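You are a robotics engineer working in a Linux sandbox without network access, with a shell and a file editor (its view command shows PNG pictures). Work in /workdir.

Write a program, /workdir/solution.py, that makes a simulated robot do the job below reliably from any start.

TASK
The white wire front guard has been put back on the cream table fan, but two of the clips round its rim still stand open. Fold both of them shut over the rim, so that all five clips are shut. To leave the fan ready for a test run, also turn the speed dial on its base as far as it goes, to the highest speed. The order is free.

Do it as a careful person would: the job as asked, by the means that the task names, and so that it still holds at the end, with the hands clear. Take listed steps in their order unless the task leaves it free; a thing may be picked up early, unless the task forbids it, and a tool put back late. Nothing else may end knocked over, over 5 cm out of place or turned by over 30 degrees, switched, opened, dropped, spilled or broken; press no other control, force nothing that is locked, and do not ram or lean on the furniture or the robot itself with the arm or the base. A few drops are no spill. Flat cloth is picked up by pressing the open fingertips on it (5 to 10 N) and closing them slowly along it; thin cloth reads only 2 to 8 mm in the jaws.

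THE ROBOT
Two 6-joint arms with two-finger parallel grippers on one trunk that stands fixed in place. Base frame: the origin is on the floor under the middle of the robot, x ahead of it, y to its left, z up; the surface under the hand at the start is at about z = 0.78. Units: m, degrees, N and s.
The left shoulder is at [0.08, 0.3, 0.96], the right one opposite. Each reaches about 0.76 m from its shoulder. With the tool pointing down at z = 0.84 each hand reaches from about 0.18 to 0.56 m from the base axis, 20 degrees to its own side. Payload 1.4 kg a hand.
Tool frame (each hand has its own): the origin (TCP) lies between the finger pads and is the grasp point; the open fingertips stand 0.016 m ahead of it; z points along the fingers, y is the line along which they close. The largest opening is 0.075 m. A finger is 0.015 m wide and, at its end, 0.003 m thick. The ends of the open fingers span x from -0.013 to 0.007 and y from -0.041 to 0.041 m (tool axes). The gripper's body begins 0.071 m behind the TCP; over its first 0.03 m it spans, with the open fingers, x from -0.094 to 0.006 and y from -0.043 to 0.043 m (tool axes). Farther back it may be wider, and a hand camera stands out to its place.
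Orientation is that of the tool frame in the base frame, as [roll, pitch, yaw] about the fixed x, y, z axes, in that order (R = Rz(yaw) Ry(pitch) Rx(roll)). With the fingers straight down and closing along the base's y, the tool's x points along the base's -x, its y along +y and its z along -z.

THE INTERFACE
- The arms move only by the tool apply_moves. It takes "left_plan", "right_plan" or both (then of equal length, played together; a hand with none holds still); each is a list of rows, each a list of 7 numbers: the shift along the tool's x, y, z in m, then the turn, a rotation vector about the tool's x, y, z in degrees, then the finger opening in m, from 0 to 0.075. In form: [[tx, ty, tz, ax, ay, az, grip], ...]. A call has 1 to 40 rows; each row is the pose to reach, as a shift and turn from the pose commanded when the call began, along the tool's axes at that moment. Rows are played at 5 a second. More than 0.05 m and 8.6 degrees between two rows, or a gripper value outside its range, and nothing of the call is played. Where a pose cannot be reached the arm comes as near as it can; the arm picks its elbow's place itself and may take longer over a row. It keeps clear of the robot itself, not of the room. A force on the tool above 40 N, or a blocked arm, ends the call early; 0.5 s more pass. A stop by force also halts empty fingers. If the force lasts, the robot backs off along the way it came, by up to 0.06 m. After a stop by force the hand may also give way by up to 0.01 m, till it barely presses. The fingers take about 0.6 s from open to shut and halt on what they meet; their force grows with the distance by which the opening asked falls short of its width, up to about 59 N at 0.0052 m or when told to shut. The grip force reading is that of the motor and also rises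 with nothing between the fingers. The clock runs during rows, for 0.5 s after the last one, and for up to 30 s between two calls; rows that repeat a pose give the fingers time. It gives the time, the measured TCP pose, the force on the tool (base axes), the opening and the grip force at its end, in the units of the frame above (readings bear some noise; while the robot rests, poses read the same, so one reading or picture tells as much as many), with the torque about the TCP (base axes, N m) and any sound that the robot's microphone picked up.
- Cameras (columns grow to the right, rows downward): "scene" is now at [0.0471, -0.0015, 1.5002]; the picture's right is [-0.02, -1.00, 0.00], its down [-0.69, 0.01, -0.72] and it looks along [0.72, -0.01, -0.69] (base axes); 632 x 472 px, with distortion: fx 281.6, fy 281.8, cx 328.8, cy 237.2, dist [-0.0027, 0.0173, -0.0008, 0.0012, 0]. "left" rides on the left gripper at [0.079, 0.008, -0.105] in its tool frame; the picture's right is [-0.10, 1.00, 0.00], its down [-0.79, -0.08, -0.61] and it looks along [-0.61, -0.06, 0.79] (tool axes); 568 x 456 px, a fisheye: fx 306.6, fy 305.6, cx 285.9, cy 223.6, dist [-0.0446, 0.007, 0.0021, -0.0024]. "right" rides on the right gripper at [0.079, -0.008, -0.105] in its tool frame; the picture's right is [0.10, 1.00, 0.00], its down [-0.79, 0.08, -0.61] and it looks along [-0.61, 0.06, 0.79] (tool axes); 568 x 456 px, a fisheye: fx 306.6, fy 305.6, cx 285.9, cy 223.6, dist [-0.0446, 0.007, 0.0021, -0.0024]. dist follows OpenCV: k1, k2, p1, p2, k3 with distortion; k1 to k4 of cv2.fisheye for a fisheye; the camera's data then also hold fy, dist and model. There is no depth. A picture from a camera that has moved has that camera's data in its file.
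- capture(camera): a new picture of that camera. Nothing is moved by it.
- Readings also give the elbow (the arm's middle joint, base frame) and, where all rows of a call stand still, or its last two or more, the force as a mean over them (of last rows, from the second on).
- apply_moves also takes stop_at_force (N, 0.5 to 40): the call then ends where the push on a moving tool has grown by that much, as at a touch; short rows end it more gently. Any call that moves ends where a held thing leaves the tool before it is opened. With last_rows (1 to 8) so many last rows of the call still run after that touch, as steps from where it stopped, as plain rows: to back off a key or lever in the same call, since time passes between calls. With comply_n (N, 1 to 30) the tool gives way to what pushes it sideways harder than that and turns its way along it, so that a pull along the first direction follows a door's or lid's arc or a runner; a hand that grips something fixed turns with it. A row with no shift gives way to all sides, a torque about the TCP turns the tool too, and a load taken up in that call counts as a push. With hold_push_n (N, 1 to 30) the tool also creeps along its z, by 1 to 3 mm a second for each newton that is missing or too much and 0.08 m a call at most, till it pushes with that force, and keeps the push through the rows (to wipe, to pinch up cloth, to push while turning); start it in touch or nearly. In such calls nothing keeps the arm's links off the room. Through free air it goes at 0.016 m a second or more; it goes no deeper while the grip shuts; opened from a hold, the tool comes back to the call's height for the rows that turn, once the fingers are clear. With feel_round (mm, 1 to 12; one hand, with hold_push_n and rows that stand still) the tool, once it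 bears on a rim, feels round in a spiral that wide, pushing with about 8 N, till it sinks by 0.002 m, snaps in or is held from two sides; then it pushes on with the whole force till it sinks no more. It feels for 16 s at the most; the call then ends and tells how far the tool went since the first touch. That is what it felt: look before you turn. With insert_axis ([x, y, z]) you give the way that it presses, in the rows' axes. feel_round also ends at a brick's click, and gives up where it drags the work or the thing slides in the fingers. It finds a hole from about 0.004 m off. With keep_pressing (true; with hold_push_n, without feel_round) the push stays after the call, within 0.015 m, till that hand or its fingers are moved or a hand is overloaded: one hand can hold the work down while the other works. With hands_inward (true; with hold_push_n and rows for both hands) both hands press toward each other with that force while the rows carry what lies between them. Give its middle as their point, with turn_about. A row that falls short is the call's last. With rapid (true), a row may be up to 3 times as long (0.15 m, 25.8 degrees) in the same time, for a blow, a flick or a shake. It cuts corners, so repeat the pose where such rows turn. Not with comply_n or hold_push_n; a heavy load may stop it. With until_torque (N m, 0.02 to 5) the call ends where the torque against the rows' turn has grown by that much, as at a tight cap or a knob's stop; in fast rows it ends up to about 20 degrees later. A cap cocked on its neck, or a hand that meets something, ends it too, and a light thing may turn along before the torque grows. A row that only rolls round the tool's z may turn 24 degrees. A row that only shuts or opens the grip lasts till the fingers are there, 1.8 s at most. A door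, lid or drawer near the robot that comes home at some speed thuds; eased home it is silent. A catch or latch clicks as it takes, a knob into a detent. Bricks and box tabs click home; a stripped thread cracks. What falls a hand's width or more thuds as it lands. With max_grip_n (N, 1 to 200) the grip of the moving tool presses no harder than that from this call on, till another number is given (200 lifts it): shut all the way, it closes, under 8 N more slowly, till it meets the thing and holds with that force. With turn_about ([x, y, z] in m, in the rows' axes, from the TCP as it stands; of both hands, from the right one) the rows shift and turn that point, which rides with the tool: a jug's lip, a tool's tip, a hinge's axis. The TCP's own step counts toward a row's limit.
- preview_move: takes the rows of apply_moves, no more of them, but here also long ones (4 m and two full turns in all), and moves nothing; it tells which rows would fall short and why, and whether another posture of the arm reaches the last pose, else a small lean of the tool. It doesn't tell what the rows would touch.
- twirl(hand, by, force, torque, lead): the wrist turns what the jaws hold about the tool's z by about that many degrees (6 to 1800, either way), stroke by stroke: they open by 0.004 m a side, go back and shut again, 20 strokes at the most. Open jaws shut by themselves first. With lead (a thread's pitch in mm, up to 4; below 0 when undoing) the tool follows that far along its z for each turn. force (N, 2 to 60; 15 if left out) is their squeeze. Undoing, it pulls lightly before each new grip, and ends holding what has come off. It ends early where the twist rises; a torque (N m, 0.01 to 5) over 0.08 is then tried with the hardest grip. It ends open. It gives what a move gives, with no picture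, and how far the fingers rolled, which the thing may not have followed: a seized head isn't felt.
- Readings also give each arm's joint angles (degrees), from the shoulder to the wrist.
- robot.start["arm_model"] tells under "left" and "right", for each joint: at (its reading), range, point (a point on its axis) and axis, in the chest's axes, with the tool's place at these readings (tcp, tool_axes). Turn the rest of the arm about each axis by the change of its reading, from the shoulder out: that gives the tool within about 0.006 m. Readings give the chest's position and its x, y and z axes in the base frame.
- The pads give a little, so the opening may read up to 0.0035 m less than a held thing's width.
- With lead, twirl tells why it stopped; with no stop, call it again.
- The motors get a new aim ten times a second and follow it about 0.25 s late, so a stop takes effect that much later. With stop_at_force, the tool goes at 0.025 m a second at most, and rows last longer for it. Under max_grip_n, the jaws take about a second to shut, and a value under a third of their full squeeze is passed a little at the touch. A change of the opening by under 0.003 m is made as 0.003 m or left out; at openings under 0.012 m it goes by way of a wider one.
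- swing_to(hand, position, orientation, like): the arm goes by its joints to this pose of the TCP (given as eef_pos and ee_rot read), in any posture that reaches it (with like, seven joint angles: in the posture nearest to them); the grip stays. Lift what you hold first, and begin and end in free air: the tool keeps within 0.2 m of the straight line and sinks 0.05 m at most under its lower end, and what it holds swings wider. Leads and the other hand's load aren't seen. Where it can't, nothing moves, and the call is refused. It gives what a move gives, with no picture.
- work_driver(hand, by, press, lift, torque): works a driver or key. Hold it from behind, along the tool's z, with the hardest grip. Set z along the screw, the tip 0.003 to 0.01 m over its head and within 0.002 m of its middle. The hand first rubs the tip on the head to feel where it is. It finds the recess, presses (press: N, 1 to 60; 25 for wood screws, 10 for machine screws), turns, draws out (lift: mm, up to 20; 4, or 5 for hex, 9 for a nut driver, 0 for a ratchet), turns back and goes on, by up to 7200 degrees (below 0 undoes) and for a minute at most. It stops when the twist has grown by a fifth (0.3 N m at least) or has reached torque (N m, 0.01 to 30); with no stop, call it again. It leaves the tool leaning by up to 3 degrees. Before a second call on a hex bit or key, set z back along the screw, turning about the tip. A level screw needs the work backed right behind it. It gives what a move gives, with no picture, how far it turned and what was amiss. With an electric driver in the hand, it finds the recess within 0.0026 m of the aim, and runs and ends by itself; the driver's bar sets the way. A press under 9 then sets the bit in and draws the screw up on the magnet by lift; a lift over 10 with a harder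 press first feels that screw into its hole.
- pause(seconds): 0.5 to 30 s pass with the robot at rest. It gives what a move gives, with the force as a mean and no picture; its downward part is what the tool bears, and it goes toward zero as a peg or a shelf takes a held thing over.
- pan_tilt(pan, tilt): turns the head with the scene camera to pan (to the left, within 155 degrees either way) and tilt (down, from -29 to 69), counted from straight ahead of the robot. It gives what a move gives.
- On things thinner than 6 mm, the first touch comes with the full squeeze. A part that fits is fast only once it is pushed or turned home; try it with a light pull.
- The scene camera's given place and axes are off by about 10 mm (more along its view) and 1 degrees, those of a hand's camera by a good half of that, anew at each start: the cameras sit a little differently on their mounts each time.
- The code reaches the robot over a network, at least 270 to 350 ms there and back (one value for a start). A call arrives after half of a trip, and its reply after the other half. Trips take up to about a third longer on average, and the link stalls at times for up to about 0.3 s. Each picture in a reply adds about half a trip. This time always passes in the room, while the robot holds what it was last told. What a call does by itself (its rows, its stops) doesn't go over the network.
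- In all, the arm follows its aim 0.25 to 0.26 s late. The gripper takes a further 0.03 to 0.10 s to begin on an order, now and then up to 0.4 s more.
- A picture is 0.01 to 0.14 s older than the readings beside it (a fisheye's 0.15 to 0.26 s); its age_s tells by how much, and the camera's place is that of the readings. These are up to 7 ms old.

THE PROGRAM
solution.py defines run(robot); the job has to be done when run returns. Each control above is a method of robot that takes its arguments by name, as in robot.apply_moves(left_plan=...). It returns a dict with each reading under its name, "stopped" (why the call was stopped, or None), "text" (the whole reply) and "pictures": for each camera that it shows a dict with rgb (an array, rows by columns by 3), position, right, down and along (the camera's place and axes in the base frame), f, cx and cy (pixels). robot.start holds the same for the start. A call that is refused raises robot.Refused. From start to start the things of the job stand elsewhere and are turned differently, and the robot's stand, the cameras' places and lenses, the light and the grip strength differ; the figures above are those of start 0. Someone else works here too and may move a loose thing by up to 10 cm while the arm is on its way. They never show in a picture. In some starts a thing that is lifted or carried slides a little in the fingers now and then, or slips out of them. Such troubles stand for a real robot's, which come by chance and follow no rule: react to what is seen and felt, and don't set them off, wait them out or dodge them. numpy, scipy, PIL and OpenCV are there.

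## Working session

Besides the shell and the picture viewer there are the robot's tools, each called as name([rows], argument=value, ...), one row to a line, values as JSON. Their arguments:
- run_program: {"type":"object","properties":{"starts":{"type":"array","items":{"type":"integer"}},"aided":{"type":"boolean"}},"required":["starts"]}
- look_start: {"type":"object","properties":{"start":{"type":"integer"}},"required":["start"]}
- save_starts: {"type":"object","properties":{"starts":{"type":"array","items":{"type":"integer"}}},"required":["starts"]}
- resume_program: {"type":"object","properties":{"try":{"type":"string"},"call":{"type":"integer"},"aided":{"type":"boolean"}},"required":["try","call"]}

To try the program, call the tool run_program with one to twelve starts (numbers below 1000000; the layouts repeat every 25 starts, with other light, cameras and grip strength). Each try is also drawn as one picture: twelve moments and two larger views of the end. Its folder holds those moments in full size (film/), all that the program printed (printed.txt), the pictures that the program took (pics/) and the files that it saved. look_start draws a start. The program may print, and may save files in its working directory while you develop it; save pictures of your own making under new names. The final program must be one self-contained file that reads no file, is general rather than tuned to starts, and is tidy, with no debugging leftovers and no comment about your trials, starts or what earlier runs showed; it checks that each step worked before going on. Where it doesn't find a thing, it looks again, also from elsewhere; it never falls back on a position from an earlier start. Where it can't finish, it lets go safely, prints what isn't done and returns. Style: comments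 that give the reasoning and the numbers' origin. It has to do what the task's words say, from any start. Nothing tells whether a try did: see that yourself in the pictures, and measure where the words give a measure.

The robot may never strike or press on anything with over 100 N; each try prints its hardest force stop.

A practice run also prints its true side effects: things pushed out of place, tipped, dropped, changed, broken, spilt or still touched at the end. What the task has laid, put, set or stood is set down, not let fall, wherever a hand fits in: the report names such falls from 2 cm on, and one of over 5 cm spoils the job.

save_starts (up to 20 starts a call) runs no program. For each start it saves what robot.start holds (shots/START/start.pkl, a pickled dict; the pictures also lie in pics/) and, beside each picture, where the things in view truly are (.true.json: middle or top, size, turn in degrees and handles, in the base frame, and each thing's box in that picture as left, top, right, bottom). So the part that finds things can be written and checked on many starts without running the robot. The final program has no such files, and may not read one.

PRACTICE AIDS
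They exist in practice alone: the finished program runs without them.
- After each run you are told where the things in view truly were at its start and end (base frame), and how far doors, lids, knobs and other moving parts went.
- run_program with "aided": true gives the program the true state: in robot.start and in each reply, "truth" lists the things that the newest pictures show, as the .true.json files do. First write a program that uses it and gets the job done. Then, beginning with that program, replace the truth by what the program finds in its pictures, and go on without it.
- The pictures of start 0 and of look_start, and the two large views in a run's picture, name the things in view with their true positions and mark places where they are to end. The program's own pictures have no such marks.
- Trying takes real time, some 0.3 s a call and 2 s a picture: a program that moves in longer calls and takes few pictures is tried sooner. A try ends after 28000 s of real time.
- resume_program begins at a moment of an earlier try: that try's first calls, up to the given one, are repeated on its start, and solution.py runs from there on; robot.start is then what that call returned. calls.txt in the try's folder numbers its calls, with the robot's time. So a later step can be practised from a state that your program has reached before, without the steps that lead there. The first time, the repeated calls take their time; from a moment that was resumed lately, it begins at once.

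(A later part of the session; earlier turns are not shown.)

```bash
cd /workdir; head -42 $(ls -d runs/* | tail -1)/printed.txt | sed 's/  */ /g'
```

```text
mount [-7.8337 -0.4094 12.0559] 0.32
look 1 dfar chg [-5.5 -1.4 9.7] 0.18 dial=0.0
look 2 dgate chg [-1.6 -0.6 1.1] 0.16 dial=0.0
look 3 dial chg [-1.2 1.3 0.8] 0.14 dial=0.0
 want [-70.8 31.6 14.5] read err [-3.3 2.5 2.8] seen err [-3.7 2.5 2.4] bias 0.0 rot [-0.3 0.8 -0.1] F [-2.1 1.3 3.1]
look 4 dial chg [-0.7 0.3 0.4] 0.14 dial=0.0
 want [-52. 24.8 14.5] read err [-1.2 -1.1 5. ] seen err [-1.6 -1.1 4.7] bias -1.7 rot [-0.9 -0.5 -0.1] F [-4. 1.4 2.5]
look 5 dial chg [ 0. -0.3 -0.6] 0.16 dial=0.0
 want [-38. 19.7 14.5] read err [-0.2 -0.8 2.8] seen err [-0.4 -0.6 2.8] bias -4.7 rot [-0.7 -0.7 -0.1] F [-4.5 2.2 2.7]
look 6 dial chg [-0.5 0.7 0.8] 0.19 dial=0.0
 want [-23.9 14.5 14.5] read err [-1.1 -0.8 1.4] seen err [-1.9 -0.3 2. ] bias -6.4 rot [-0.7 -0.2 -0.1] F [-5.3 2.4 3. ]
look 7 dial chg [-0.4 0.9 0.7] 0.17 dial=0.0
 want [-14.5 11.1 14.5] read err [-0.4 -0.9 0.3] seen err [-1.3 -0.1 1. ] bias -7.2 rot [-0.8 -0.1 0. ] F [-6.9 3. 4.5]
look 8 dial chg [0.5 0.1 0.1] 0.18 dial=0.0
 want [-5.1 7.7 14.5] read err [-0.7 -2.4 1.5] seen err [-0.9 -2.4 1.3] bias -7.4 rot [-0.6 -0.3 -0.2] F [-4.9 2.4 3.1]
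look 9 dial chg [0.3 0.2 0.1] 0.2 dial=-0.0
 want [-1.9 8. 14.5] read err [-0.5 -2. 0.5] seen err [-0.9 -1.9 0.4] bias -8.0 rot [-0.6 -0.1 0. ] F [-4.6 2.2 2.5]
look 10 dial chg [ 0.2 -1.2 0.3] 0.19 dial=-0.0
 want [ 5.5 19.8 14.5] read err [ -7. -13.3 0.3] seen err [ -7.4 -14.5 0.1] bias -8.0 rot [-0.4 -0.4 -0.7] F [-8.1 1.1 3. ]
look 11 dial chg [ 0. -1.3 0.4] 0.19 dial=-0.0
 want [ 7.9 19. 14.5] read err [ -9.1 -12.5 0.1] seen err [ -9.7 -13.8 -0. ] bias -8.0 rot [-0.4 -0.4 -0.7] F [-13.4 4. 5.2]
look 12 dial chg [-1.5 -0. 1.3] 0.19 dial=-0.0
 want [10. 17.8 14.5] read err [-11.1 -11.6 -0.3] seen err [-13.1 -11.5 0.6] bias -8.0 rot [-0.3 -0.4 -0.6] F [-22.2 7.5 7.6]
look 13 dial chg [-1. -0.6 1.1] 0.19 dial=-0.0
 want [11.9 16.3 14.5] read err [-12.8 -10.1 -0.4] seen err [-14.1 -10.7 0.3] bias -7.8 rot [-0.4 -0.6 0.5] F [-26.3 9.4 7.4]
look 14 dial chg [ 0.2 -2. 0.3] 0.19 dial=-0.0
 want [13.6 14.5 14.5] read err [-14.2 -8.3 -0.4] seen err [-14.5 -10.1 -0.6] bias -7.6 rot [ 0. -1.2 1. ] F [-28.9 9. 8.7]
look 15 dial chg [-0.3 -1.8 0.1] 0.17 dial=-0.0
 want [14.6 12.8 14.5] read err [-15.1 -6.6 -0.5] seen err [-15.8 -8.4 -0.6] bias -7.3 rot [ 0.2 -1.7 2. ] F [-30.6 11.2 9. ]
look 16 out chg [ 3.4 0.3 -1.4] 0.16 dial=0.0
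look 17 after chg [ 0.9 -1.2 -0.8] 0.17 dial=0.0
mount [ 2.6949 0.5095 -4.6 ] 0.34
look 19 dfar chg [-3.1 -0.5 1.7] 0.17 dial=0.0
look 20 dgate chg [-0.1 -0.8 1.3] 0.17 dial=0.0
look 21 dial chg [ 0.6 -0.4 0.5] 0.13 dial=0.0
 want [-71.3 -68.2 14.5] read err [-0.8 -1.5 3. ] seen err [-1.1 -1.3 3.3] bias 0.0 rot [-0.1 0.1 0.4] F [-2.7 -0.7 2.9]
look 22 dial chg [-0.2 -0.3 0.2] 0.11 dial=0.0
 want [-55. -56.7 14.5] read err [-0.6 -0.8 5.2] seen err [-0.9 -0.8 5.7] bias -1.8 rot [ 0.4 -0.9 0.4] F [-3. -1.8 3. ]
look 23 dial chg [-0.4 -0.3 0.6] 0.15 dial=0.0
 want [-42.7 -48.1 14.5] read err [-0.5 -0.8 3.6] seen err [-0.8 -0.7 3.7] bias -4.9 rot [ 0.3 -0.6 0.4] F [-2.6 -1.2 2.4]
look 24 dial chg [-0.1 -1.3 0.5] 0.15 dial=0.0
 want [-30.4 -39.5 14.5] read err [-0.2 -0. 0.7] seen err [-0.8 -1.1 1.6] bias -7.1 rot [ 0.3 -0.3 0.3] F [-4.9 -2.7 3.8]
```

```bash
cd /workdir && ls && cat kin.py cam.py vis.py
```

```text
build.sh
cam.py
clear.py
ctl.py
e1.py
e2.py
e3.py
e4.py
e5.py
fing.py
fit0.py
fit1.py
fit2.py
fit3.py
fit4.py
fit5.py
fit6.py
geo.py
kin.py
lib.py
meas.py
mont.py
ortho.py
p0.pkl
p1.pkl
p2.pkl
p3.pkl
p4.pkl
pf.pkl
pics
runs
shots
solution.py
start0
summ.py
unw.py
v
vis.py
import numpy as np
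from scipy.spatial.transform import Rotation as Rot
from scipy.optimize import least_squares
def rv(v): return Rot.from_rotvec(v).as_matrix()
def unit(v): v=np.asarray(v,float); return v/np.linalg.norm(v)
def frame(z,x):
    z=unit(z); x=np.asarray(x,float); x=unit(x-z*(x@z)); return np.column_stack([x,np.cross(z,x),z])
def rpy(R): return Rot.from_matrix(R).as_euler('xyz',degrees=True)
def mat(e): return Rot.from_euler('xyz',e,degrees=True).as_matrix()
class Arm:
    def __init__(s,m,chest=(0,0,0.96)):
        s.at=np.array(m['at']); s.rng=np.array(m['range']); s.pt=np.array(m['point'])+chest; s.ax=np.array(m['axis'])
        s.tcp=np.array(m['tcp'])+chest; u,_,vt=np.linalg.svd(np.array(m['tool_axes']).T); s.R=u@vt
        s.idx=[i for i in range(7) if s.rng[i,1]>s.rng[i,0]]
    def fk(s,q,links=False):
        R=np.eye(3); t=np.zeros(3); P=[];A=[]
        for i in s.idx:
            P.append(R@s.pt[i]+t); A.append(R@s.ax[i])
            Ri=rv(unit(s.ax[i])*np.radians(q[i]-s.at[i]))
            t=t+R@(s.pt[i]-Ri@s.pt[i]); R=R@Ri
        if links: return R@s.tcp+t,R@s.R,np.array(P),np.array(A)
        return R@s.tcp+t,R@s.R
    def ik(s,p,R,q0=None,it=60):
        q=np.array(s.at if q0 is None else q0,float)
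        for _ in range(it):
            t,Rq,P,A=s.fk(q,True)
            e=np.r_[p-t,0.2*Rot.from_matrix(R@Rq.T).as_rotvec()]
            if np.linalg.norm(e)<1e-5: break
            J=np.vstack([np.cross(A,t-P).T,0.2*A.T])
            d=J.T@np.linalg.solve(J@J.T+1e-4*np.eye(6),e)
            d*=min(1,0.4/np.abs(d).max())
            q[s.idx]+=np.degrees(d); q=np.clip(q,s.rng[:,0],s.rng[:,1])
        return q,np.linalg.norm(e)
def tool(yaw,pitch,roll):
    """z heading yaw (left +), pitch down; roll 0 = camera below; +90 = camera to the left"""
    y,p=np.radians([yaw,pitch])
    z=np.array([np.cos(y)*np.cos(p),np.sin(y)*np.cos(p),-np.sin(p)])
    x=np.array([-np.cos(y)*np.sin(p),-np.sin(y)*np.sin(p),-np.cos(p)])
    return frame(z,x)@rv([0,0,np.radians(roll)])
def project(pic,X):
    """camera-frame points -> pixels"""
    X=np.asarray(X,float); k=pic['dist']
    if pic['model']=='fisheye':
        r=np.hypot(X[...,0],X[...,1])+1e-12; t=np.arctan2(r,X[...,2]); t2=t*t
        s=t*(1+t2*(k[0]+t2*(k[1]+t2*(k[2]+t2*k[3]))))/r
        u,v=X[...,0]*s,X[...,1]*s
    else:
        z=np.maximum(X[...,2],1e-3); x,y=X[...,0]/z,X[...,1]/z; r2=x*x+y*y
        s=1+r2*(k[0]+r2*(k[1]+r2*k[4]))
        u=x*s+2*k[2]*x*y+k[3]*(r2+2*x*x); v=y*s+k[2]*(r2+2*y*y)+2*k[3]*x*y
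    return np.stack([pic['cx']+pic['f']*u,pic['cy']+pic['fy']*v],-1)
def rays(pic,uv):
    import cv2
    K=np.array([[pic['f'],0,pic['cx']],[0,pic['fy'],pic['cy']],[0,0,1.]])
    uv=np.asarray(uv,float).reshape(-1,1,2); k=np.array(pic['dist'],float)
    xy=(cv2.fisheye.undistortPoints(uv,K,k) if pic['model']=='fisheye' else cv2.undistortPoints(uv,K,k))[:,0]
    d=np.c_[xy,np.ones(len(xy))]; return d/np.linalg.norm(d,axis=1,keepdims=True)
def campose(pic):
    u,_,vt=np.linalg.svd(np.column_stack([pic['right'],pic['down'],pic['along']])); return np.array(pic['position'],float),u@vt
from geo import *
import cv2
from scipy import ndimage as ndi
np.set_printoptions(precision=4,suppress=True,linewidth=200)
K=16
def kernel(a,across=0.9,along=2.5):
    y,x=np.mgrid[-7:8,-7:8]; t=x*np.cos(a)+y*np.sin(a); n=-x*np.sin(a)+y*np.cos(a)
    k=n*np.exp(-0.5*((n/across)**2+(t/along)**2)); return (k/(k*n).sum()).astype(np.float32)
def hand_mask(shape):
    m=np.zeros(shape[:2],np.uint8)
    cv2.fillPoly(m,[np.array([(270,175),(298,175),(372,290),(372,335),(440,335),(440,460),(135,460),(135,315),(185,315),(190,280)])],1)
    return m>0
class Edges:
    def __init__(s,pic,hand=True):
        s.pic=pic; rgb=pic['rgb']
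        lab=cv2.cvtColor(rgb.astype(np.float32)/255,cv2.COLOR_RGB2Lab)
        bad=np.zeros(rgb.shape[:2],bool)
        if pic['model']=='fisheye':
            y,x=np.mgrid[:rgb.shape[0],:rgb.shape[1]]
            bad=(hand_mask(rgb.shape)&hand)|(np.hypot(x-pic['cx'],y-pic['cy'])>295)
        bad[:2]=bad[-2:]=bad[:,:2]=bad[:,-2:]=True
        s.ok=(~bad).astype(np.float32)
        e=np.array([np.linalg.norm(cv2.filter2D(lab,-1,kernel(np.pi*k/K)),axis=2) for k in range(K)])
        e=np.maximum(e-0.5*np.roll(e,K//2,0),0)
        s.e=e/(e+3.0); s.cache={}
    def level(s,b):
        if b not in s.cache:
            def blur(m,g): return cv2.GaussianBlur(m*s.ok,(0,0),g)/(cv2.GaussianBlur(s.ok,(0,0),g)+1e-3)
            s.cache[b]=np.array([(blur(m,b)-blur(m,3+2.5*b))*s.ok for m in s.e])
        return s.cache[b]
def sample(maps,k,uv,fine=True):
    _,h,w=maps.shape
    u=np.clip(uv[...,0],0,w-1.01); v=np.clip(uv[...,1],0,h-1.01); f=maps.ravel()
    if not fine: return f[(k*h+(v+0.5).astype(np.int32))*w+(u+0.5).astype(np.int32)]
    i=u.astype(np.int32); j=v.astype(np.int32); a=u-i; b=v-j; n=(k*h+j)*w+i
    return (f[n]*(1-a)+f[n+1]*a)*(1-b)+(f[n+w]*(1-a)+f[n+w+1]*a)*b
def nrm(v): return v/np.linalg.norm(v,axis=-1,keepdims=True)
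def ring_pts(x,R,w,lean,c,f,n=120,sides=(1,-1)):
    a=np.linspace(0,2*np.pi,n,endpoint=False); rad=np.c_[0*a,np.cos(a),np.sin(a)]; T=np.c_[0*a,-np.sin(a),np.cos(a)]
    P=R*rad+[x,0,0]; d=np.linalg.norm(P-c,axis=1); v=(P-c)/d[:,None]
    N=np.sin(np.radians(lean))*rad+[-np.cos(np.radians(lean)),0,0]
    W=np.clip(-(N*v).sum(1)*3+0.6,0,1)
    if w==0: return P,T,W
    side=nrm(np.cross(T,v))*np.hypot(w,0.9*d/f)[:,None]
    return np.vstack([P+s*side for s in sides]),np.vstack([T]*len(sides)),np.tile(W,len(sides))
def flat_pts(ctr,R,n=60):
    a=np.linspace(0,2*np.pi,n,endpoint=False)
    return ctr+R*np.c_[np.cos(a),np.sin(a),0*a],np.c_[-np.sin(a),np.cos(a),0*a],np.ones(n)
def bins(pic,X,T):
    d=project(pic,X+1e-4*T)-project(pic,X); return np.round(np.arctan2(d[...,1],d[...,0])/np.pi*K).astype(int)%K
def moved(c,C,d): return c+d[:3],rv(d[3:])@C
def search(E,model,c,C,sig,blurs,n0=20000,keep=24,rng=np.random.default_rng(0),prior=0.0,d0=None):
    pic=E.pic; P,T,W=model(c,pic['f']); X=(P-c)@C; uv=project(pic,X)
    h,w=E.ok.shape; g=(W>0.05)&(X[:,2]>0)&(np.abs(uv-(w/2,h/2))<(w/2+30,h/2+30)).all(1)
    P,T,W,X,uv=P[g],T[g],W[g],X[g],uv[g]; k=bins(pic,X,T@C)
    J=np.array([(project(pic,(P-cc)@CC)-uv)/1e-4*sg for (cc,CC),sg in zip((moved(c,C,1e-4*e) for e in np.eye(6)),sig)])
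    t=np.c_[-np.sin(k*np.pi/K),np.cos(k*np.pi/K)]; Jn=(J*t).sum(2); A=(Jn*W)@Jn.T/W.sum()
    J=J.reshape(6,-1).astype(np.float32); uv=uv.astype(np.float32); W=W.astype(np.float32)
    d0=np.zeros(6) if d0 is None else d0
    def score(D,b):
        out=np.concatenate([sample(E.level(b),k,uv+(d.astype(np.float32)@J).reshape(len(d),-1,2),b<2)@W for d in np.array_split(D,1+len(D)//1000)])
        return out*np.sqrt(b)-prior*0.5*((D+d0)**2).sum(1)
    D=np.zeros((1,6))
    if n0:
        D=rng.normal(size=(n0,6)); s=score(D,blurs[0]); D=D[np.argsort(-s)[:keep]]
    for b in blurs:
        s=score(D,b)
        for px in b*np.array([1,1,0.7,0.7,0.5,0.3,0.2]):
            Lc=np.linalg.cholesky(np.linalg.inv(A/(0.5*px)**2+np.eye(6)/0.3**2))
            n=max(40,300//len(D))
            Q=D[:,None]+rng.normal(size=(len(D),n,6))@Lc.T; q=score(Q.reshape(-1,6),b).reshape(len(D),n)
            j=q.argmax(1); r=np.arange(len(D)); up=q[r,j]>s; D[up]=Q[r,j][up]; s[up]=q[r,j][up]
        o=np.argsort(-s)[:max(1,len(D)//2)]; D=D[o]; s=s[o]
    seen=(sample(E.ok[None],0,uv+(D[0]@J).reshape(-1,2),False)*W).sum()
    return (*moved(c,C,D[0]*sig),s[0],s[0]/max(seen,1))
def overlay(pic,c,C,model,s=1.5):
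    im=cv2.resize(pic['rgb'],None,fx=s,fy=s,interpolation=cv2.INTER_CUBIC); P,T,W=model(c,pic['f'])
    for u,v in (project(pic,(P[W>0.3]-c)@C)+0.5)*s-0.5:
        if abs(u)<5000 and abs(v)<5000: cv2.circle(im,(int(round(u*8)),int(round(v*8))),5,(255,0,0),-1,cv2.LINE_AA,3)
    return im
```

```bash
cd /workdir && cat ctl.py e4.py e5.py build.sh
```

```text
import pickle
def cat(parts): return [np.concatenate(x) for x in zip(*parts)]
def tube(x,R,w,lean,c,f,n=120,gap=0):
    a=np.linspace(0,2*np.pi,n,endpoint=False); rad=np.c_[0*a,np.cos(a),np.sin(a)]; T=np.c_[0*a,-np.sin(a),np.cos(a)]
    P=R*rad+[x,0,0]; d=np.linalg.norm(P-c,axis=1); v=(P-c)/d[:,None]
    N=np.sin(np.radians(lean))*rad+[-np.cos(np.radians(lean)),0,0]
    W=np.clip(-(N*v).sum(1)*3+0.6,0,1)
    side=nrm(np.cross(T,v))*np.maximum(w,1.2*d/f)[:,None]
    return np.vstack([P+s*side+np.outer(s*side[:,0]>0,[gap,0,0]) for s in (1,-1)]),np.vstack([T]*2),np.tile(W,2)
def fan_model(c,f):
    return cat([tube(0,0.1724,0.0026,90,c,f,120,0.006),tube(-0.0238,0.1639,0.004,80,c,f,120),tube(-0.0569,0.1133,0.0012,15,c,f),ring_pts(-0.0648,0.0437,0,0,c,f,80),flat_pts(np.array([0.073,0,-0.25]),0.0354,100),tube(-0.0319,0.1594,0.0011,60,c,f,80)])
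def poly(V,ns):
    P=[];T=[]
    for k,(a,b) in enumerate(zip(V[:-1],V[1:])):
        n=ns[k]; t=(np.arange(n)+0.5)/n; P.append(a+(b-a)*t[:,None]); T.append(np.tile(unit(b-a),(n,1)))
    P=np.vstack(P); return P,np.vstack(T),np.ones(len(P))
def finger_model(c,f):
    V=np.array([[-34.5,0,-20],[-9,0,16],[4,0,16],[4,2.6,16],[5,6.9,-12.3],[6,11,-25]])/1000+[0,0.0377,0]
    return cat([poly(V*[1,s,1],[25,10,6,25,15]) for s in (1,-1)])
NIB=np.array([-0.0025,0,0.016])
LOG=[]
def things(r): return {t['name']:t for t in r.get('truth',[])}
def state(r):
    T=things(r); o=[]
    for n in ('second table fan guard clip','fifth table fan guard clip','table fan speed dial','table fan motor'):
        if n in T and ('clip' not in n or T[n]['now']!=100) and ('motor' not in n or T[n]['now']!=0): o.append(f"{n.split()[0 if 'clip' in n else -1]}={T[n]['now']}")
    if 'table fan front guard' in T: t=T['table fan front guard']; o.append(f"g={t['centre']},{t['yaw']}") if t['yaw']!=-90 or t['centre'][2]!=1.07 or round(t['centre'][1]*1000)%50 or round(t['centre'][0]*1000)%50!=11 else 0
    return ' '.join(o)
class Hand:
    def __init__(s,robot,side,O):
        s.r=robot; s.side=side; s.O=O; s.sg=1 if side=='left' else -1
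        s.last=robot.pause(seconds=0.5); s.p,s.R=s.read(); s.grip=0.075
        pic=s.snap('cal'); c,C=campose(pic); s.nom=(s.R.T@(c-s.p),s.R.T@C)
        c,C,sc,q=search(Edges(pic,False),finger_model,*s.nom,np.r_[[0.005]*3,[0.006]*3],(3,2,1.2,0.7),n0=5000,prior=0.3)
        s.mount=(c,C); s.dp=np.zeros(3); s.dR=np.eye(3); print('mount',(c-s.nom[0])*1000,round(q,2))
    def snap(s,tag):
        r=s.r.capture(camera=s.side); s.st=state(r); pic=r['pictures'][s.side]
        LOG.append(dict(tag=tag,cam=s.side,pic=pic,read={k:v for k,v in s.last.items() if k!='pictures'},truth=r.get('truth'),O=s.O,mount=getattr(s,'mount',None),nom=getattr(s,'nom',None)))
        return pic
    def read(s): return np.array(s.last[s.side+'_eef_pos']),mat(s.last[s.side+'_ee_rot'])
    def true(s,pR=None):
        p,R=pR or s.read(); return p+R@NIB+s.dp-s.O,s.dR@R
    def cmd(s,n,R):
        R=s.dR.T@R; return n+s.O-s.dp-R@NIB,R
    def look(s,tag,wide=False,apply=True):
        pic=s.snap(tag); c,C=campose(pic); R=C@s.nom[1].T; p=c-R@s.nom[0]
        n,Rt=s.true((p,R)); c0,C0=n+Rt@(s.mount[0]-NIB),Rt@s.mount[1]; E=Edges(pic)
        if wide:
            c,C,sc,q=search(E,fan_model,c0,C0,np.r_[[0.008]*3,[0.05]*3],(3,2,1.2),prior=0.5)
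            c,C,sc,q=search(E,fan_model,c,C,np.r_[[0.004]*3,[0.015]*3],(1.2,0.7),n0=0)
        else: c,C,sc,q=search(E,fan_model,c0,C0,np.r_[[0.002]*3,[0.01]*3],(2,1.2,0.7),n0=2000,prior=1)
        LOG[-1]['pose']=(c,C)
        R1=C@s.mount[1].T; n1=c+R1@(NIB-s.mount[0])
        if apply: s.dp=s.dp+n1-n; s.dR=R1@R.T
        print('look',len(LOG)-1,tag,'chg',((n1-n)*1000).round(1),round(q,2),s.st)
        return n1,R1
    def extra(s):
        return [x for x in s.last['text'].split('\n') if not x.startswith(('left','right','clock','chest','head'))]
    def force(s): return np.array(s.last[s.side+'_wrist_force'])
    def swing(s,n,R):
        p,R=s.cmd(n,R)
        s.last=s.r.swing_to(hand=s.side,position=p.tolist(),orientation=rpy(R).tolist()); s.p,s.R=p,R
    def path(s,way,step=0.03,turn=7,hold=1,**kw):
        rows=[]; p0,R0=s.p,s.R
        for w in way:
            p1,R1=s.cmd(*w); v=Rot.from_matrix(R0.T@R1).as_rotvec()
            n=max(1,int(np.ceil(max(np.linalg.norm(p1-p0)/step,np.degrees(np.linalg.norm(v))/turn))))
            for i in range(1,n+1):
                p=p0+(p1-p0)*i/n; R=R0@rv(v*i/n)
                rows.append([float(x) for x in (*(s.R.T@(p-s.p)),*np.degrees(Rot.from_matrix(s.R.T@R).as_rotvec()),s.grip)])
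            p0,R0=p1,R1
        rows+=[rows[-1]]*hold
        s.last=s.r.apply_moves(**{s.side+'_plan':rows},**kw)
        s.p,s.R=p0,R0
        if s.last['stopped'] or s.extra(): print('   >>',s.last['stopped'],s.extra())
        if s.last['stopped']: s.p,s.R=s.read()
    def go(s,n,R,**kw): s.path([(n,R)],**kw)
    def shut(s):
        s.grip=0.0; s.go(*s.true((s.p,s.R)))
def save(): pickle.dump(LOG,open('log.pkl','wb'))
def run(robot):
  try:
    O=np.array(things(robot.start)['table fan front guard']['centre'])+[0.031,0,0]
    for side,s in (('left',1),):
        H=Hand(robot,side,O); H.shut()
        rad=np.array([0,s*np.cos(np.radians(18)),np.sin(np.radians(18))]); ax=np.array([1.,0,0]); tan=s*np.cross(rad,ax)
        at=lambda x,r:(0.1724+r)*rad+x*ax
        def loc(n): return (np.array([n@ax,n@rad-0.1724,n@tan])*1000).round(1)
        Rc=frame(np.cos(np.radians(40))*ax-np.sin(np.radians(40))*rad,tan)
        far=np.array([-0.13,s*0.16,0.0]); Rf=tool(-s*28,40,0)
        H.swing(far,Rf); H.go(far,Rf,hold=4); H.look('far',True)
        H.go(at(-0.06,0.035),Rc,hold=4); H.look('mid')
        H.go(at(-0.035,0.012),Rc,hold=4); H.look('near')
        for x,r in ((-28,9),(-22,9),(-17,9),(-13,9),(-9,9),(-5,10),(0,10),(5,10),(9,9),(12,6),(14,3),(16,0),(18,-3)):
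            H.go(at(x/1000,r/1000),Rc,hold=1); n,_=H.look('push',apply=False)
            print('     cmd',x,r,'read',loc(H.true()[0]),'seen',loc(n),'F',H.force())
        H.go(at(0.0,0.03),Rc); H.go(at(-0.05,0.035),Rc,hold=3); H.look('after')
        H.go(far,Rf,hold=3); H.look('after')
  finally: save()
D=np.array([0.073,0,-0.25])
def pol(a,r,z=0): return np.array([r*np.cos(np.radians(a)),r*np.sin(np.radians(a)),z])
def run(robot):
  try:
    O=np.array(things(robot.start)['table fan front guard']['centre'])+[0.031,0,0]
    for side,s,h,angs in (('left',1,-20,(85,72,60,50,40,30,20,12)),('right',-1,35,(240,225,212,200,188,176,164,152,140,130,120,112,104))):
        H=Hand(robot,side,O); H.shut()
        R=tool(h,9,s*92); z=0.0145
        def nib(a):
            t=pol(a+90,1); return D+pol(a,0.0135,z)+0.004*t+np.sign(R[:,0]@t)*0.0065*R[:,0]*[1,1,0]
        n0=nib(angs[0]) if s>0 else D+[-0.014,-0.028,z]
        far=n0+pol(h,-0.17,0.05); Rf=tool(h,25,s*92)
        H.swing(far,Rf); H.go(far,Rf,hold=4); H.look('dfar',True)
        H.go(n0+pol(h,-0.09,0.003),tool(h,13,s*92),hold=4); H.look('dgate')
        bias=np.zeros(3)
        pts=[n0+pol(h,-d) for d in (0.07,0.05,0.035,0.02,0.01,0)]+[nib(a) for a in angs[1 if s>0 else 2:]]
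        for k,n in enumerate(pts):
            H.go(n+bias,R,step=0.01); m,Rm=H.look('dial',apply=k<3); e=H.true()[0]-n
            print('     want',((n-D)*1000).round(1),'read err',(e*1000).round(1),'seen err',((m-n)*1000).round(1),'bias',round(bias[2]*1000,1),'rot',np.degrees(Rot.from_matrix(Rm@R.T).as_rotvec()).round(1),'F',H.force())
            bias[2]=np.clip(bias[2]-0.6*e[2],-0.008,0.008)
        H.path([(n+pol(h,-0.06)+bias,R),(n0+pol(h,-0.09,0.003),tool(h,13,s*92))],step=0.01); H.look('out')
        H.go(far,Rf,hold=3); H.look('after')
        H.swing(np.array([0.38,s*0.3,0.95])-O,tool(0,60,0))
  finally: save()
#!/bin/bash
(cat kin.py cam.py; grep -v '^from geo' vis.py; cat ctl.py $1) > solution.py
```

```bash
cd /workdir && cat clear.py mont.py; cat runs/008*/printed.txt | head -100; ls runs runs/008*
```

```text
from kin import *
import pickle,itertools
np.set_printoptions(precision=1,suppress=True,linewidth=200)
d=pickle.load(open('shots/0/start.pkl','rb')); ARM={'left':Arm(d['arm_model']['left']),'right':Arm(d['arm_model']['right'])}
NIB=np.array([-0.0025,0,0.016])
def grip_pts(sg):
    P=[]
    for z,hy,x0 in ((0.016,0.0026,-0.009),(0.0,0.006,-0.02),(-0.012,0.008,-0.029),(-0.025,0.014,-0.04),(-0.037,0.02,-0.052),(-0.05,0.026,-0.08),(-0.07,0.027,-0.09)):
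        for x in np.linspace(x0,0.005,8): P+=[(x,hy,z),(x,-hy,z)]
    nf=len(P)
    for x in np.linspace(-0.094,0.006,11):
        for y in (-0.043,0,0.043):
            for z in (-0.066,-0.076,-0.086): P.append((x,y,z))
    for z in np.linspace(-0.09,-0.2,8):
        for a in np.linspace(0,6.28,12): P.append((-0.044+0.031*np.cos(a),0.031*np.sin(a),z))
    for c in itertools.product((-0.02,0.02),repeat=3): P.append(np.array([0.083,sg*0.008,-0.112])+c)
    for x in np.linspace(0,0.08,6): P+=[(x,0.012,-0.112),(x,-0.012,-0.112)]
    return np.array(P)-NIB
prof=np.array([(-0.066,0),(-0.066,0.05),(-0.058,0.114),(-0.048,0.149),(-0.033,0.162),(-0.024,0.168),(-0.003,0.1755),(0.009,0.1755),(0.03,0.170),(0.05,0.158),(0.0635,0.137),(0.076,0.05),(0.076,0)])
def sdf(P):
    q=np.abs(P-[0.153,0,-0.27])-np.array([0.13,0.105,0.02])+0.006
    base=np.linalg.norm(np.maximum(q,0),axis=1)+np.minimum(q.max(1),0)-0.006
    Q=np.c_[P[:,0],np.hypot(P[:,1],P[:,2])]; e=prof[1:]-prof[:-1]; n=np.c_[-e[:,1],e[:,0]]; n/=np.linalg.norm(n,axis=1,keepdims=True)
    guard=((Q[:,None]-prof[:-1])*n).sum(2).max(1)
    clip=np.linalg.norm(np.c_[P[:,0]-0.01,np.abs(P[:,1])-0.106,P[:,2]+0.146],axis=1)-0.01
    return np.array([base.min(),guard.min(),clip.min(),(P[:,2]+0.29).min()])
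def nib_at(ang,sg,R,rho=0.0145,z=-0.2360):
    # rib end at angle ang; finger on the side toward the hand's own side; leading corner touches
    u=np.array([np.cos(np.radians(ang)),np.sin(np.radians(ang)),0]); t=np.array([-u[1],u[0],0]) # ccw side
    corner=np.array([0.073,0,z])+rho*u+0.004*t
    s=np.sign(R[:,0]@t); return corner+s*0.0065*R[:,0]*[1,1,0]
def test(side,a,angs):
    sg=1 if side=='left' else -1; R=tool(*a); G=grip_pts(sg)@R.T
    return np.min([sdf(G+nib_at(x,sg,R)) for x in angs],0)
def reach(side,a,angs):
    sg=1 if side=='left' else -1; R=tool(*a); worst=999
    for O in ([0.542,0,1.07],[0.592,-0.05*sg,1.07],[0.642,0.05*sg,1.07],[0.642,-0.05*sg,1.07]):
        for back in (0,0.05):
            q,e=ARM[side].ik(O+nib_at(angs[1],sg,R)-R@NIB-back*R[:,2],R)
            A=ARM[side]; worst=min(worst,-e*1000 if e>1e-3 else np.minimum(q-A.rng[:,0],A.rng[:,1]-q)[A.idx].min())
    return worst
if __name__=='__main__':
  for side,angs,hs in (('left',(60,30,0,-15),(-50,-40,-30,-20,-10)),('right',(200,180,150,120),(20,30,40,50,60))):
    for h in hs:
      for r0 in (90,-90):
        best=max(((test(side,(h,p,r),angs).min(),p,r) for p in range(4,32,2) for r in range(r0-35,r0+36,5)))
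        a=(h,*best[1:]); print(side,a,test(side,a,angs)*1000,round(reach(side,a,angs),1))
import sys,pickle,numpy as np,cv2
from PIL import Image
def mont(ims,out,cols=3,scale=1.0):
    h=max(i.shape[0] for i in ims); w=max(i.shape[1] for i in ims)
    ims=[np.pad(i,((0,h-i.shape[0]),(0,w-i.shape[1]),(0,0))) for i in ims]
    while len(ims)%cols: ims.append(np.zeros_like(ims[0]))
    g=np.vstack([np.hstack(ims[i:i+cols]) for i in range(0,len(ims),cols)])
    if scale!=1: g=cv2.resize(g,None,fx=scale,fy=scale,interpolation=cv2.INTER_CUBIC if scale>1 else cv2.INTER_AREA)
    Image.fromarray(g).save(out)
if __name__=='__main__':
    L=pickle.load(open(sys.argv[1]+'/log.pkl','rb'))
    idx=[int(i) for i in sys.argv[2].split(',')] if sys.argv[2]!='all' else range(len(L))
    ims=[]
    for i in idx:
        im=L[i]['pic']['rgb'].copy(); cv2.putText(im,f"{i} {L[i]['cam']} {L[i]['tag']}",(5,20),0,0.6,(255,255,0),2); ims.append(im)
    mont(ims,'v/m.png',int(sys.argv[3]) if len(sys.argv)>3 else 3,float(sys.argv[4]) if len(sys.argv)>4 else 1)
def crop(im,x,y,r,k=0,size=400):
    x=int(round(x));y=int(round(y))
    im=np.pad(im,((r,r),(r,r),(0,0)))[y:y+2*r,x:x+2*r]
    return np.ascontiguousarray(np.rot90(cv2.resize(im,(size,size),interpolation=cv2.INTER_CUBIC),k))
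mount [-7.8337 -0.4094 12.0559] 0.32
look 1 dfar chg [-5.5 -1.4  9.7] 0.18 dial=0.0
look 2 dgate chg [-1.6 -0.6  1.1] 0.16 dial=0.0
look 3 dial chg [-1.2  1.3  0.8] 0.14 dial=0.0
     want [-70.8  31.6  14.5] read err [-3.3  2.5  2.8] seen err [-3.7  2.5  2.4] bias 0.0 rot [-0.3  0.8 -0.1] F [-2.1  1.3  3.1]
look 4 dial chg [-0.7  0.3  0.4] 0.14 dial=0.0
     want [-52.   24.8  14.5] read err [-1.2 -1.1  5. ] seen err [-1.6 -1.1  4.7] bias -1.7 rot [-0.9 -0.5 -0.1] F [-4.   1.4  2.5]
look 5 dial chg [ 0.  -0.3 -0.6] 0.16 dial=0.0
     want [-38.   19.7  14.5] read err [-0.2 -0.8  2.8] seen err [-0.4 -0.6  2.8] bias -4.7 rot [-0.7 -0.7 -0.1] F [-4.5  2.2  2.7]
look 6 dial chg [-0.5  0.7  0.8] 0.19 dial=0.0
     want [-23.9  14.5  14.5] read err [-1.1 -0.8  1.4] seen err [-1.9 -0.3  2. ] bias -6.4 rot [-0.7 -0.2 -0.1] F [-5.3  2.4  3. ]
look 7 dial chg [-0.4  0.9  0.7] 0.17 dial=0.0
     want [-14.5  11.1  14.5] read err [-0.4 -0.9  0.3] seen err [-1.3 -0.1  1. ] bias -7.2 rot [-0.8 -0.1  0. ] F [-6.9  3.   4.5]
look 8 dial chg [0.5 0.1 0.1] 0.18 dial=0.0
     want [-5.1  7.7 14.5] read err [-0.7 -2.4  1.5] seen err [-0.9 -2.4  1.3] bias -7.4 rot [-0.6 -0.3 -0.2] F [-4.9  2.4  3.1]
look 9 dial chg [0.3 0.2 0.1] 0.2 dial=-0.0
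     want [-1.9  8.  14.5] read err [-0.5 -2.   0.5] seen err [-0.9 -1.9  0.4] bias -8.0 rot [-0.6 -0.1  0. ] F [-4.6  2.2  2.5]
look 10 dial chg [ 0.2 -1.2  0.3] 0.19 dial=-0.0
     want [ 5.5 19.8 14.5] read err [ -7.  -13.3   0.3] seen err [ -7.4 -14.5   0.1] bias -8.0 rot [-0.4 -0.4 -0.7] F [-8.1  1.1  3. ]
look 11 dial chg [ 0.  -1.3  0.4] 0.19 dial=-0.0
     want [ 7.9 19.  14.5] read err [ -9.1 -12.5   0.1] seen err [ -9.7 -13.8  -0. ] bias -8.0 rot [-0.4 -0.4 -0.7] F [-13.4   4.    5.2]
look 12 dial chg [-1.5 -0.   1.3] 0.19 dial=-0.0
     want [10.  17.8 14.5] read err [-11.1 -11.6  -0.3] seen err [-13.1 -11.5   0.6] bias -8.0 rot [-0.3 -0.4 -0.6] F [-22.2   7.5   7.6]
look 13 dial chg [-1.  -0.6  1.1] 0.19 dial=-0.0
     want [11.9 16.3 14.5] read err [-12.8 -10.1  -0.4] seen err [-14.1 -10.7   0.3] bias -7.8 rot [-0.4 -0.6  0.5] F [-26.3   9.4   7.4]
look 14 dial chg [ 0.2 -2.   0.3] 0.19 dial=-0.0
     want [13.6 14.5 14.5] read err [-14.2  -8.3  -0.4] seen err [-14.5 -10.1  -0.6] bias -7.6 rot [ 0.  -1.2  1. ] F [-28.9   9.    8.7]
look 15 dial chg [-0.3 -1.8  0.1] 0.17 dial=-0.0
     want [14.6 12.8 14.5] read err [-15.1  -6.6  -0.5] seen err [-15.8  -8.4  -0.6] bias -7.3 rot [ 0.2 -1.7  2. ] F [-30.6  11.2   9. ]
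look 16 out chg [ 3.4  0.3 -1.4] 0.16 dial=0.0
look 17 after chg [ 0.9 -1.2 -0.8] 0.17 dial=0.0
mount [ 2.6949  0.5095 -4.6   ] 0.34
look 19 dfar chg [-3.1 -0.5  1.7] 0.17 dial=0.0
look 20 dgate chg [-0.1 -0.8  1.3] 0.17 dial=0.0
look 21 dial chg [ 0.6 -0.4  0.5] 0.13 dial=0.0
     want [-71.3 -68.2  14.5] read err [-0.8 -1.5  3. ] seen err [-1.1 -1.3  3.3] bias 0.0 rot [-0.1  0.1  0.4] F [-2.7 -0.7  2.9]
look 22 dial chg [-0.2 -0.3  0.2] 0.11 dial=0.0
     want [-55.  -56.7  14.5] read err [-0.6 -0.8  5.2] seen err [-0.9 -0.8  5.7] bias -1.8 rot [ 0.4 -0.9  0.4] F [-3.  -1.8  3. ]
look 23 dial chg [-0.4 -0.3  0.6] 0.15 dial=0.0
     want [-42.7 -48.1  14.5] read err [-0.5 -0.8  3.6] seen err [-0.8 -0.7  3.7] bias -4.9 rot [ 0.3 -0.6  0.4] F [-2.6 -1.2  2.4]
look 24 dial chg [-0.1 -1.3  0.5] 0.15 dial=0.0
     want [-30.4 -39.5  14.5] read err [-0.2 -0.   0.7] seen err [-0.8 -1.1  1.6] bias -7.1 rot [ 0.3 -0.3  0.3] F [-4.9 -2.7  3.8]
look 25 dial chg [ 0.1 -1.  -0. ] 0.16 dial=0.0
     want [-22.2 -33.7  14.5] read err [-0.4 -1.5  0.3] seen err [-0.5 -2.2  0.9] bias -7.5 rot [ 0.2 -0.7  0.6] F [-2.8 -1.3  3. ]
look 26 dial chg [-0.  -1.5  0. ] 0.19 dial=0.0
     want [-14.  -28.   14.5] read err [-0.1 -0.8  0. ] seen err [-0.5 -2.   0.8] bias -7.7 rot [ 0.  -0.6  0.7] F [-5.5 -2.9  4.2]
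look 27 dial chg [ 0.2 -1.6 -0. ] 0.2 dial=-0.0
     want [ -5.6 -15.8  14.5] read err [-0.4 -3.2 -0.1] seen err [-0.8 -4.6  0.3] bias -7.7 rot [-0.1 -0.5  0. ] F [-10.2  -5.1   5.1]
look 28 dial chg [ 0.8 -1.3 -0.3] 0.2 dial=0.0
     want [ -7.6 -13.7  14.5] read err [ 1.3 -5.2  0.1] seen err [ 1.6 -6.4  0. ] bias -7.7 rot [-0.3 -0.7 -0.3] F [-5.7 -3.   3.3]
look 29 dial chg [ 0.5 -1.8 -0.2] 0.21 dial=-0.0
     want [ -9.1 -11.1  14.5] read err [ 2.5 -7.4 -0.1] seen err [ 2.9 -9.1  0.1] bias -7.7 rot [-0.3 -0.8 -0.7] F [-8.5 -5.3  4.8]
look 30 dial chg [ 0.7 -2.5 -0.1] 0.22 dial=-0.0
     want [-10.   -8.3  14.5] read err [  3.3 -10.    0.1] seen err [  3.5 -12.1   0.4] bias -7.7 rot [-0.4 -0.7 -1.5] F [-6.7 -4.5  3.8]
look 31 dial chg [ 0.8 -2.5 -0.2] 0.2 dial=-0.0
     want [-10.3  -5.4  14.5] read err [  3.3 -12.7   0.1] seen err [  3.9 -15.1   0.4] bias -7.7 rot [-0.4 -0.8 -2. ] F [-6.9 -5.5  4.1]
look 32 dial chg [ 0.4 -2.8  0.3] 0.21 dial=-0.0
     want [-10.   -2.5  14.5] read err [  3.3 -15.4  -0. ] seen err [  3.3 -18.1   0.5] bias -7.8 rot [-0.5 -0.8 -2.5] F [-12.9  -8.7   5.9]
look 33 dial chg [ 0.7 -2.3 -0.4] 0.19 dial=-0.0 g=[0.562, 0.001, 1.07],-90.0
     want [-9.2  0.3 14.5] read err [  3.3 -17.7  -0.4] seen err [  3.5 -19.7  -0.2] bias -7.8 rot [-0.5 -1.3 -2.9] F [-13.   -9.1   5.6]
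look 34 dial chg [-0.4 -2.3 -0.8] 0.18 dial=-0.0 g=[0.563, 0.002, 1.07],-90.0
     want [-8.   2.5 14.5] read err [  3.4 -19.1  -0.2] seen err [  2.8 -21.2  -0.6] bias -7.5 rot [-0.5 -1.6 -3.3] F [-14.2  -9.2   5.8]
look 35 dial chg [-0.5 -4.5 -0.3] 0.18 dial=-0.0 g=[0.563, 0.002, 1.07],-90.0
     want [-14.   15.   14.5] read err [  8.8 -30.6   0.1] seen err [  7.9 -35.1   0. ] bias -7.4 rot [-0.6 -1.5 -5.8] F [-11.8  -9.5   5.3]
look 36 dial chg [ 0.4 -2.8 -1.5] 0.14 dial=-0.0 g=[0.565, 0.004, 1.07],-90.0
     want [-12.5  16.3  14.5] read err [  9.5 -30.3   0.1] seen err [  9.6 -32.8  -1.4] bias -7.5 rot [-0.6 -1.8 -5.7] F [-12.3 -10.2   5.8]
look 37 dial chg [ 1.8 -1.3 -2.1] 0.15 dial=-0.0 g=[0.566, 0.004, 1.07],-90.0
     want [-10.9  17.4  14.5] read err [  8.9 -30.7  -0. ] seen err [ 10.2 -32.   -1.9] bias -7.5 rot [-0.4 -1.  -5.8] F [-15.1 -10.9   6.1]
look 38 out chg [-4.9 -1.  -1.6] 0.15 dial=0.2 g=[0.566, 0.004, 1.07],-90.0
look 39 after chg [ 0.4  0.5 -0.7] 0.16 dial=0.2 g=[0.566, 0.004, 1.07],-90.0
runs:
003_start1
004_start1
005_start4
006_start4
007_start1
008_start1

runs/008_start1:
calls.txt
film
film.png
log.pkl
pics
printed.txt
solution.py
```

```bash
cd /workdir && python3 mont.py runs/008_start1 7,9,12,26,27,29 3 1.2; cat shots/1/pics/*scene*.true.json | head -c 3500
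```

```text
{"time_s": 0.0, "things": [{"name": "second table fan guard clip", "centre": [0.586, 0.169, 1.125], "handles": [[0.582, 0.173, 1.126]], "moves": "turns", "axis": [0.0, -0.31, 0.95], "pivot": [0.592, 0.164, 1.123], "now": 100.0, "shut_open": [0.0, 100.0], "box": [223, 165, 232, 173]}, {"name": "fifth table fan guard clip", "centre": [0.586, -0.169, 1.125], "handles": [[0.582, -0.173, 1.126]], "moves": "turns", "axis": [0.0, -0.31, -0.95], "pivot": [0.592, -0.164, 1.123], "now": 100.0, "shut_open": [0.0, 100.0], "box": [396, 160, 405, 167]}, {"name": "table fan speed dial", "centre": [0.665, 0.0, 0.825], "handles": [[0.665, 0.0, 0.831]], "moves": "turns", "axis": [0.0, 0.0, -1.0], "pivot": [0.665, 0.0, 0.82], "now": 0.0, "shut_open": [0.0, 120.0], "box": [311, 236, 324, 247]}, {"name": "second pedestal fan guard clip", "centre": [0.617, 0.357, 0.84], "handles": [[0.614, 0.355, 0.836]], "moves": "turns", "axis": [0.47, -0.88, 0.0], "pivot": [0.623, 0.359, 0.846], "now": 100.0, "shut_open": [0.0, 100.0], "box": [175, 251, 182, 260]}, {"name": "fourth table fan guard clip", "centre": [0.599, -0.104, 0.927], "handles": [[0.603, -0.106, 0.924]], "moves": "turns", "axis": [0.0, 0.81, -0.59], "pivot": [0.592, -0.101, 0.931], "now": 0.0, "shut_open": [0.0, 100.0]}, {"name": "third table fan guard clip", "centre": [0.599, 0.104, 0.927], "handles": [[0.603, 0.106, 0.924]], "moves": "turns", "axis": [0.0, 0.81, 0.59], "pivot": [0.592, 0.101, 0.931], "now": 0.0, "shut_open": [0.0, 100.0]}, {"name": "soap paste tin", "centre": [0.766, -0.32, 0.79], "size": [0.126, 0.126, 0.02], "yaw": 0.0, "tilt": 0, "foot_top_z": [0.78, 0.8], "box": [401, 206, 445, 239]}, {"name": "table fan front guard", "centre": [0.561, 0.0, 1.07], "size": [0.351, 0.351, 0.069], "yaw": -90.0, "tilt": 90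, "foot_top_z": [0.895, 1.245], "box": [228, 104, 401, 253]}, {"name": "spares drawer", "centre": [0.544, 0.037, 0.647], "handles": [[0.319, 0.037, 0.675]], "moves": "slides", "axis": [-1.0, 0.0, 0.0], "now": 0.0, "shut_open": [0.0, 0.36], "box": [165, 377, 447, 398]}, {"name": "table fan rotor nut", "centre": [0.581, 0.0, 1.07], "size": [0.041, 0.041, 0.028], "yaw": -90.0, "tilt": 90, "foot_top_z": [1.049, 1.09], "box": [305, 179, 325, 189]}, {"name": "table fan guard screw", "centre": [0.666, 0.056, 1.07], "size": [0.014, 0.014, 0.018], "yaw": -90.0, "tilt": 90, "foot_top_z": [1.063, 1.077], "box": [286, 165, 293, 171]}, {"name": "table fan rotor", "centre": [0.621, -0.015, 1.059], "size": [0.24, 0.243, 0.052], "yaw": -90.0, "tilt": 90, "foot_top_z": [0.937, 1.18], "box": [261, 133, 381, 226]}, {"name": "table fan guard screw", "centre": [0.666, 0.0, 1.014], "size": [0.014, 0.014, 0.018], "yaw": -90.0, "tilt": 90, "foot_top_z": [1.007, 1.021]}, {"name": "third pedestal fan guard clip", "centre": [0.657, 0.637, 0.84], "handles": [[0.654, 0.64, 0.836]], "moves": "turns", "axis": [-0.69, -0.72, 0.0], "pivot": [0.661, 0.633, 0.846], "now": 100.0, "shut_open": [0.0, 100.0]}, {"name": "table fan rear guard", "centre": [0.631, 0.0, 1.07], "size": [0.351, 0.351, 0.074], "yaw": -90.0, "tilt": 90, "foot_top_z": [0.895, 1.245], "box": [232, 99, 397, 243]}]}
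```

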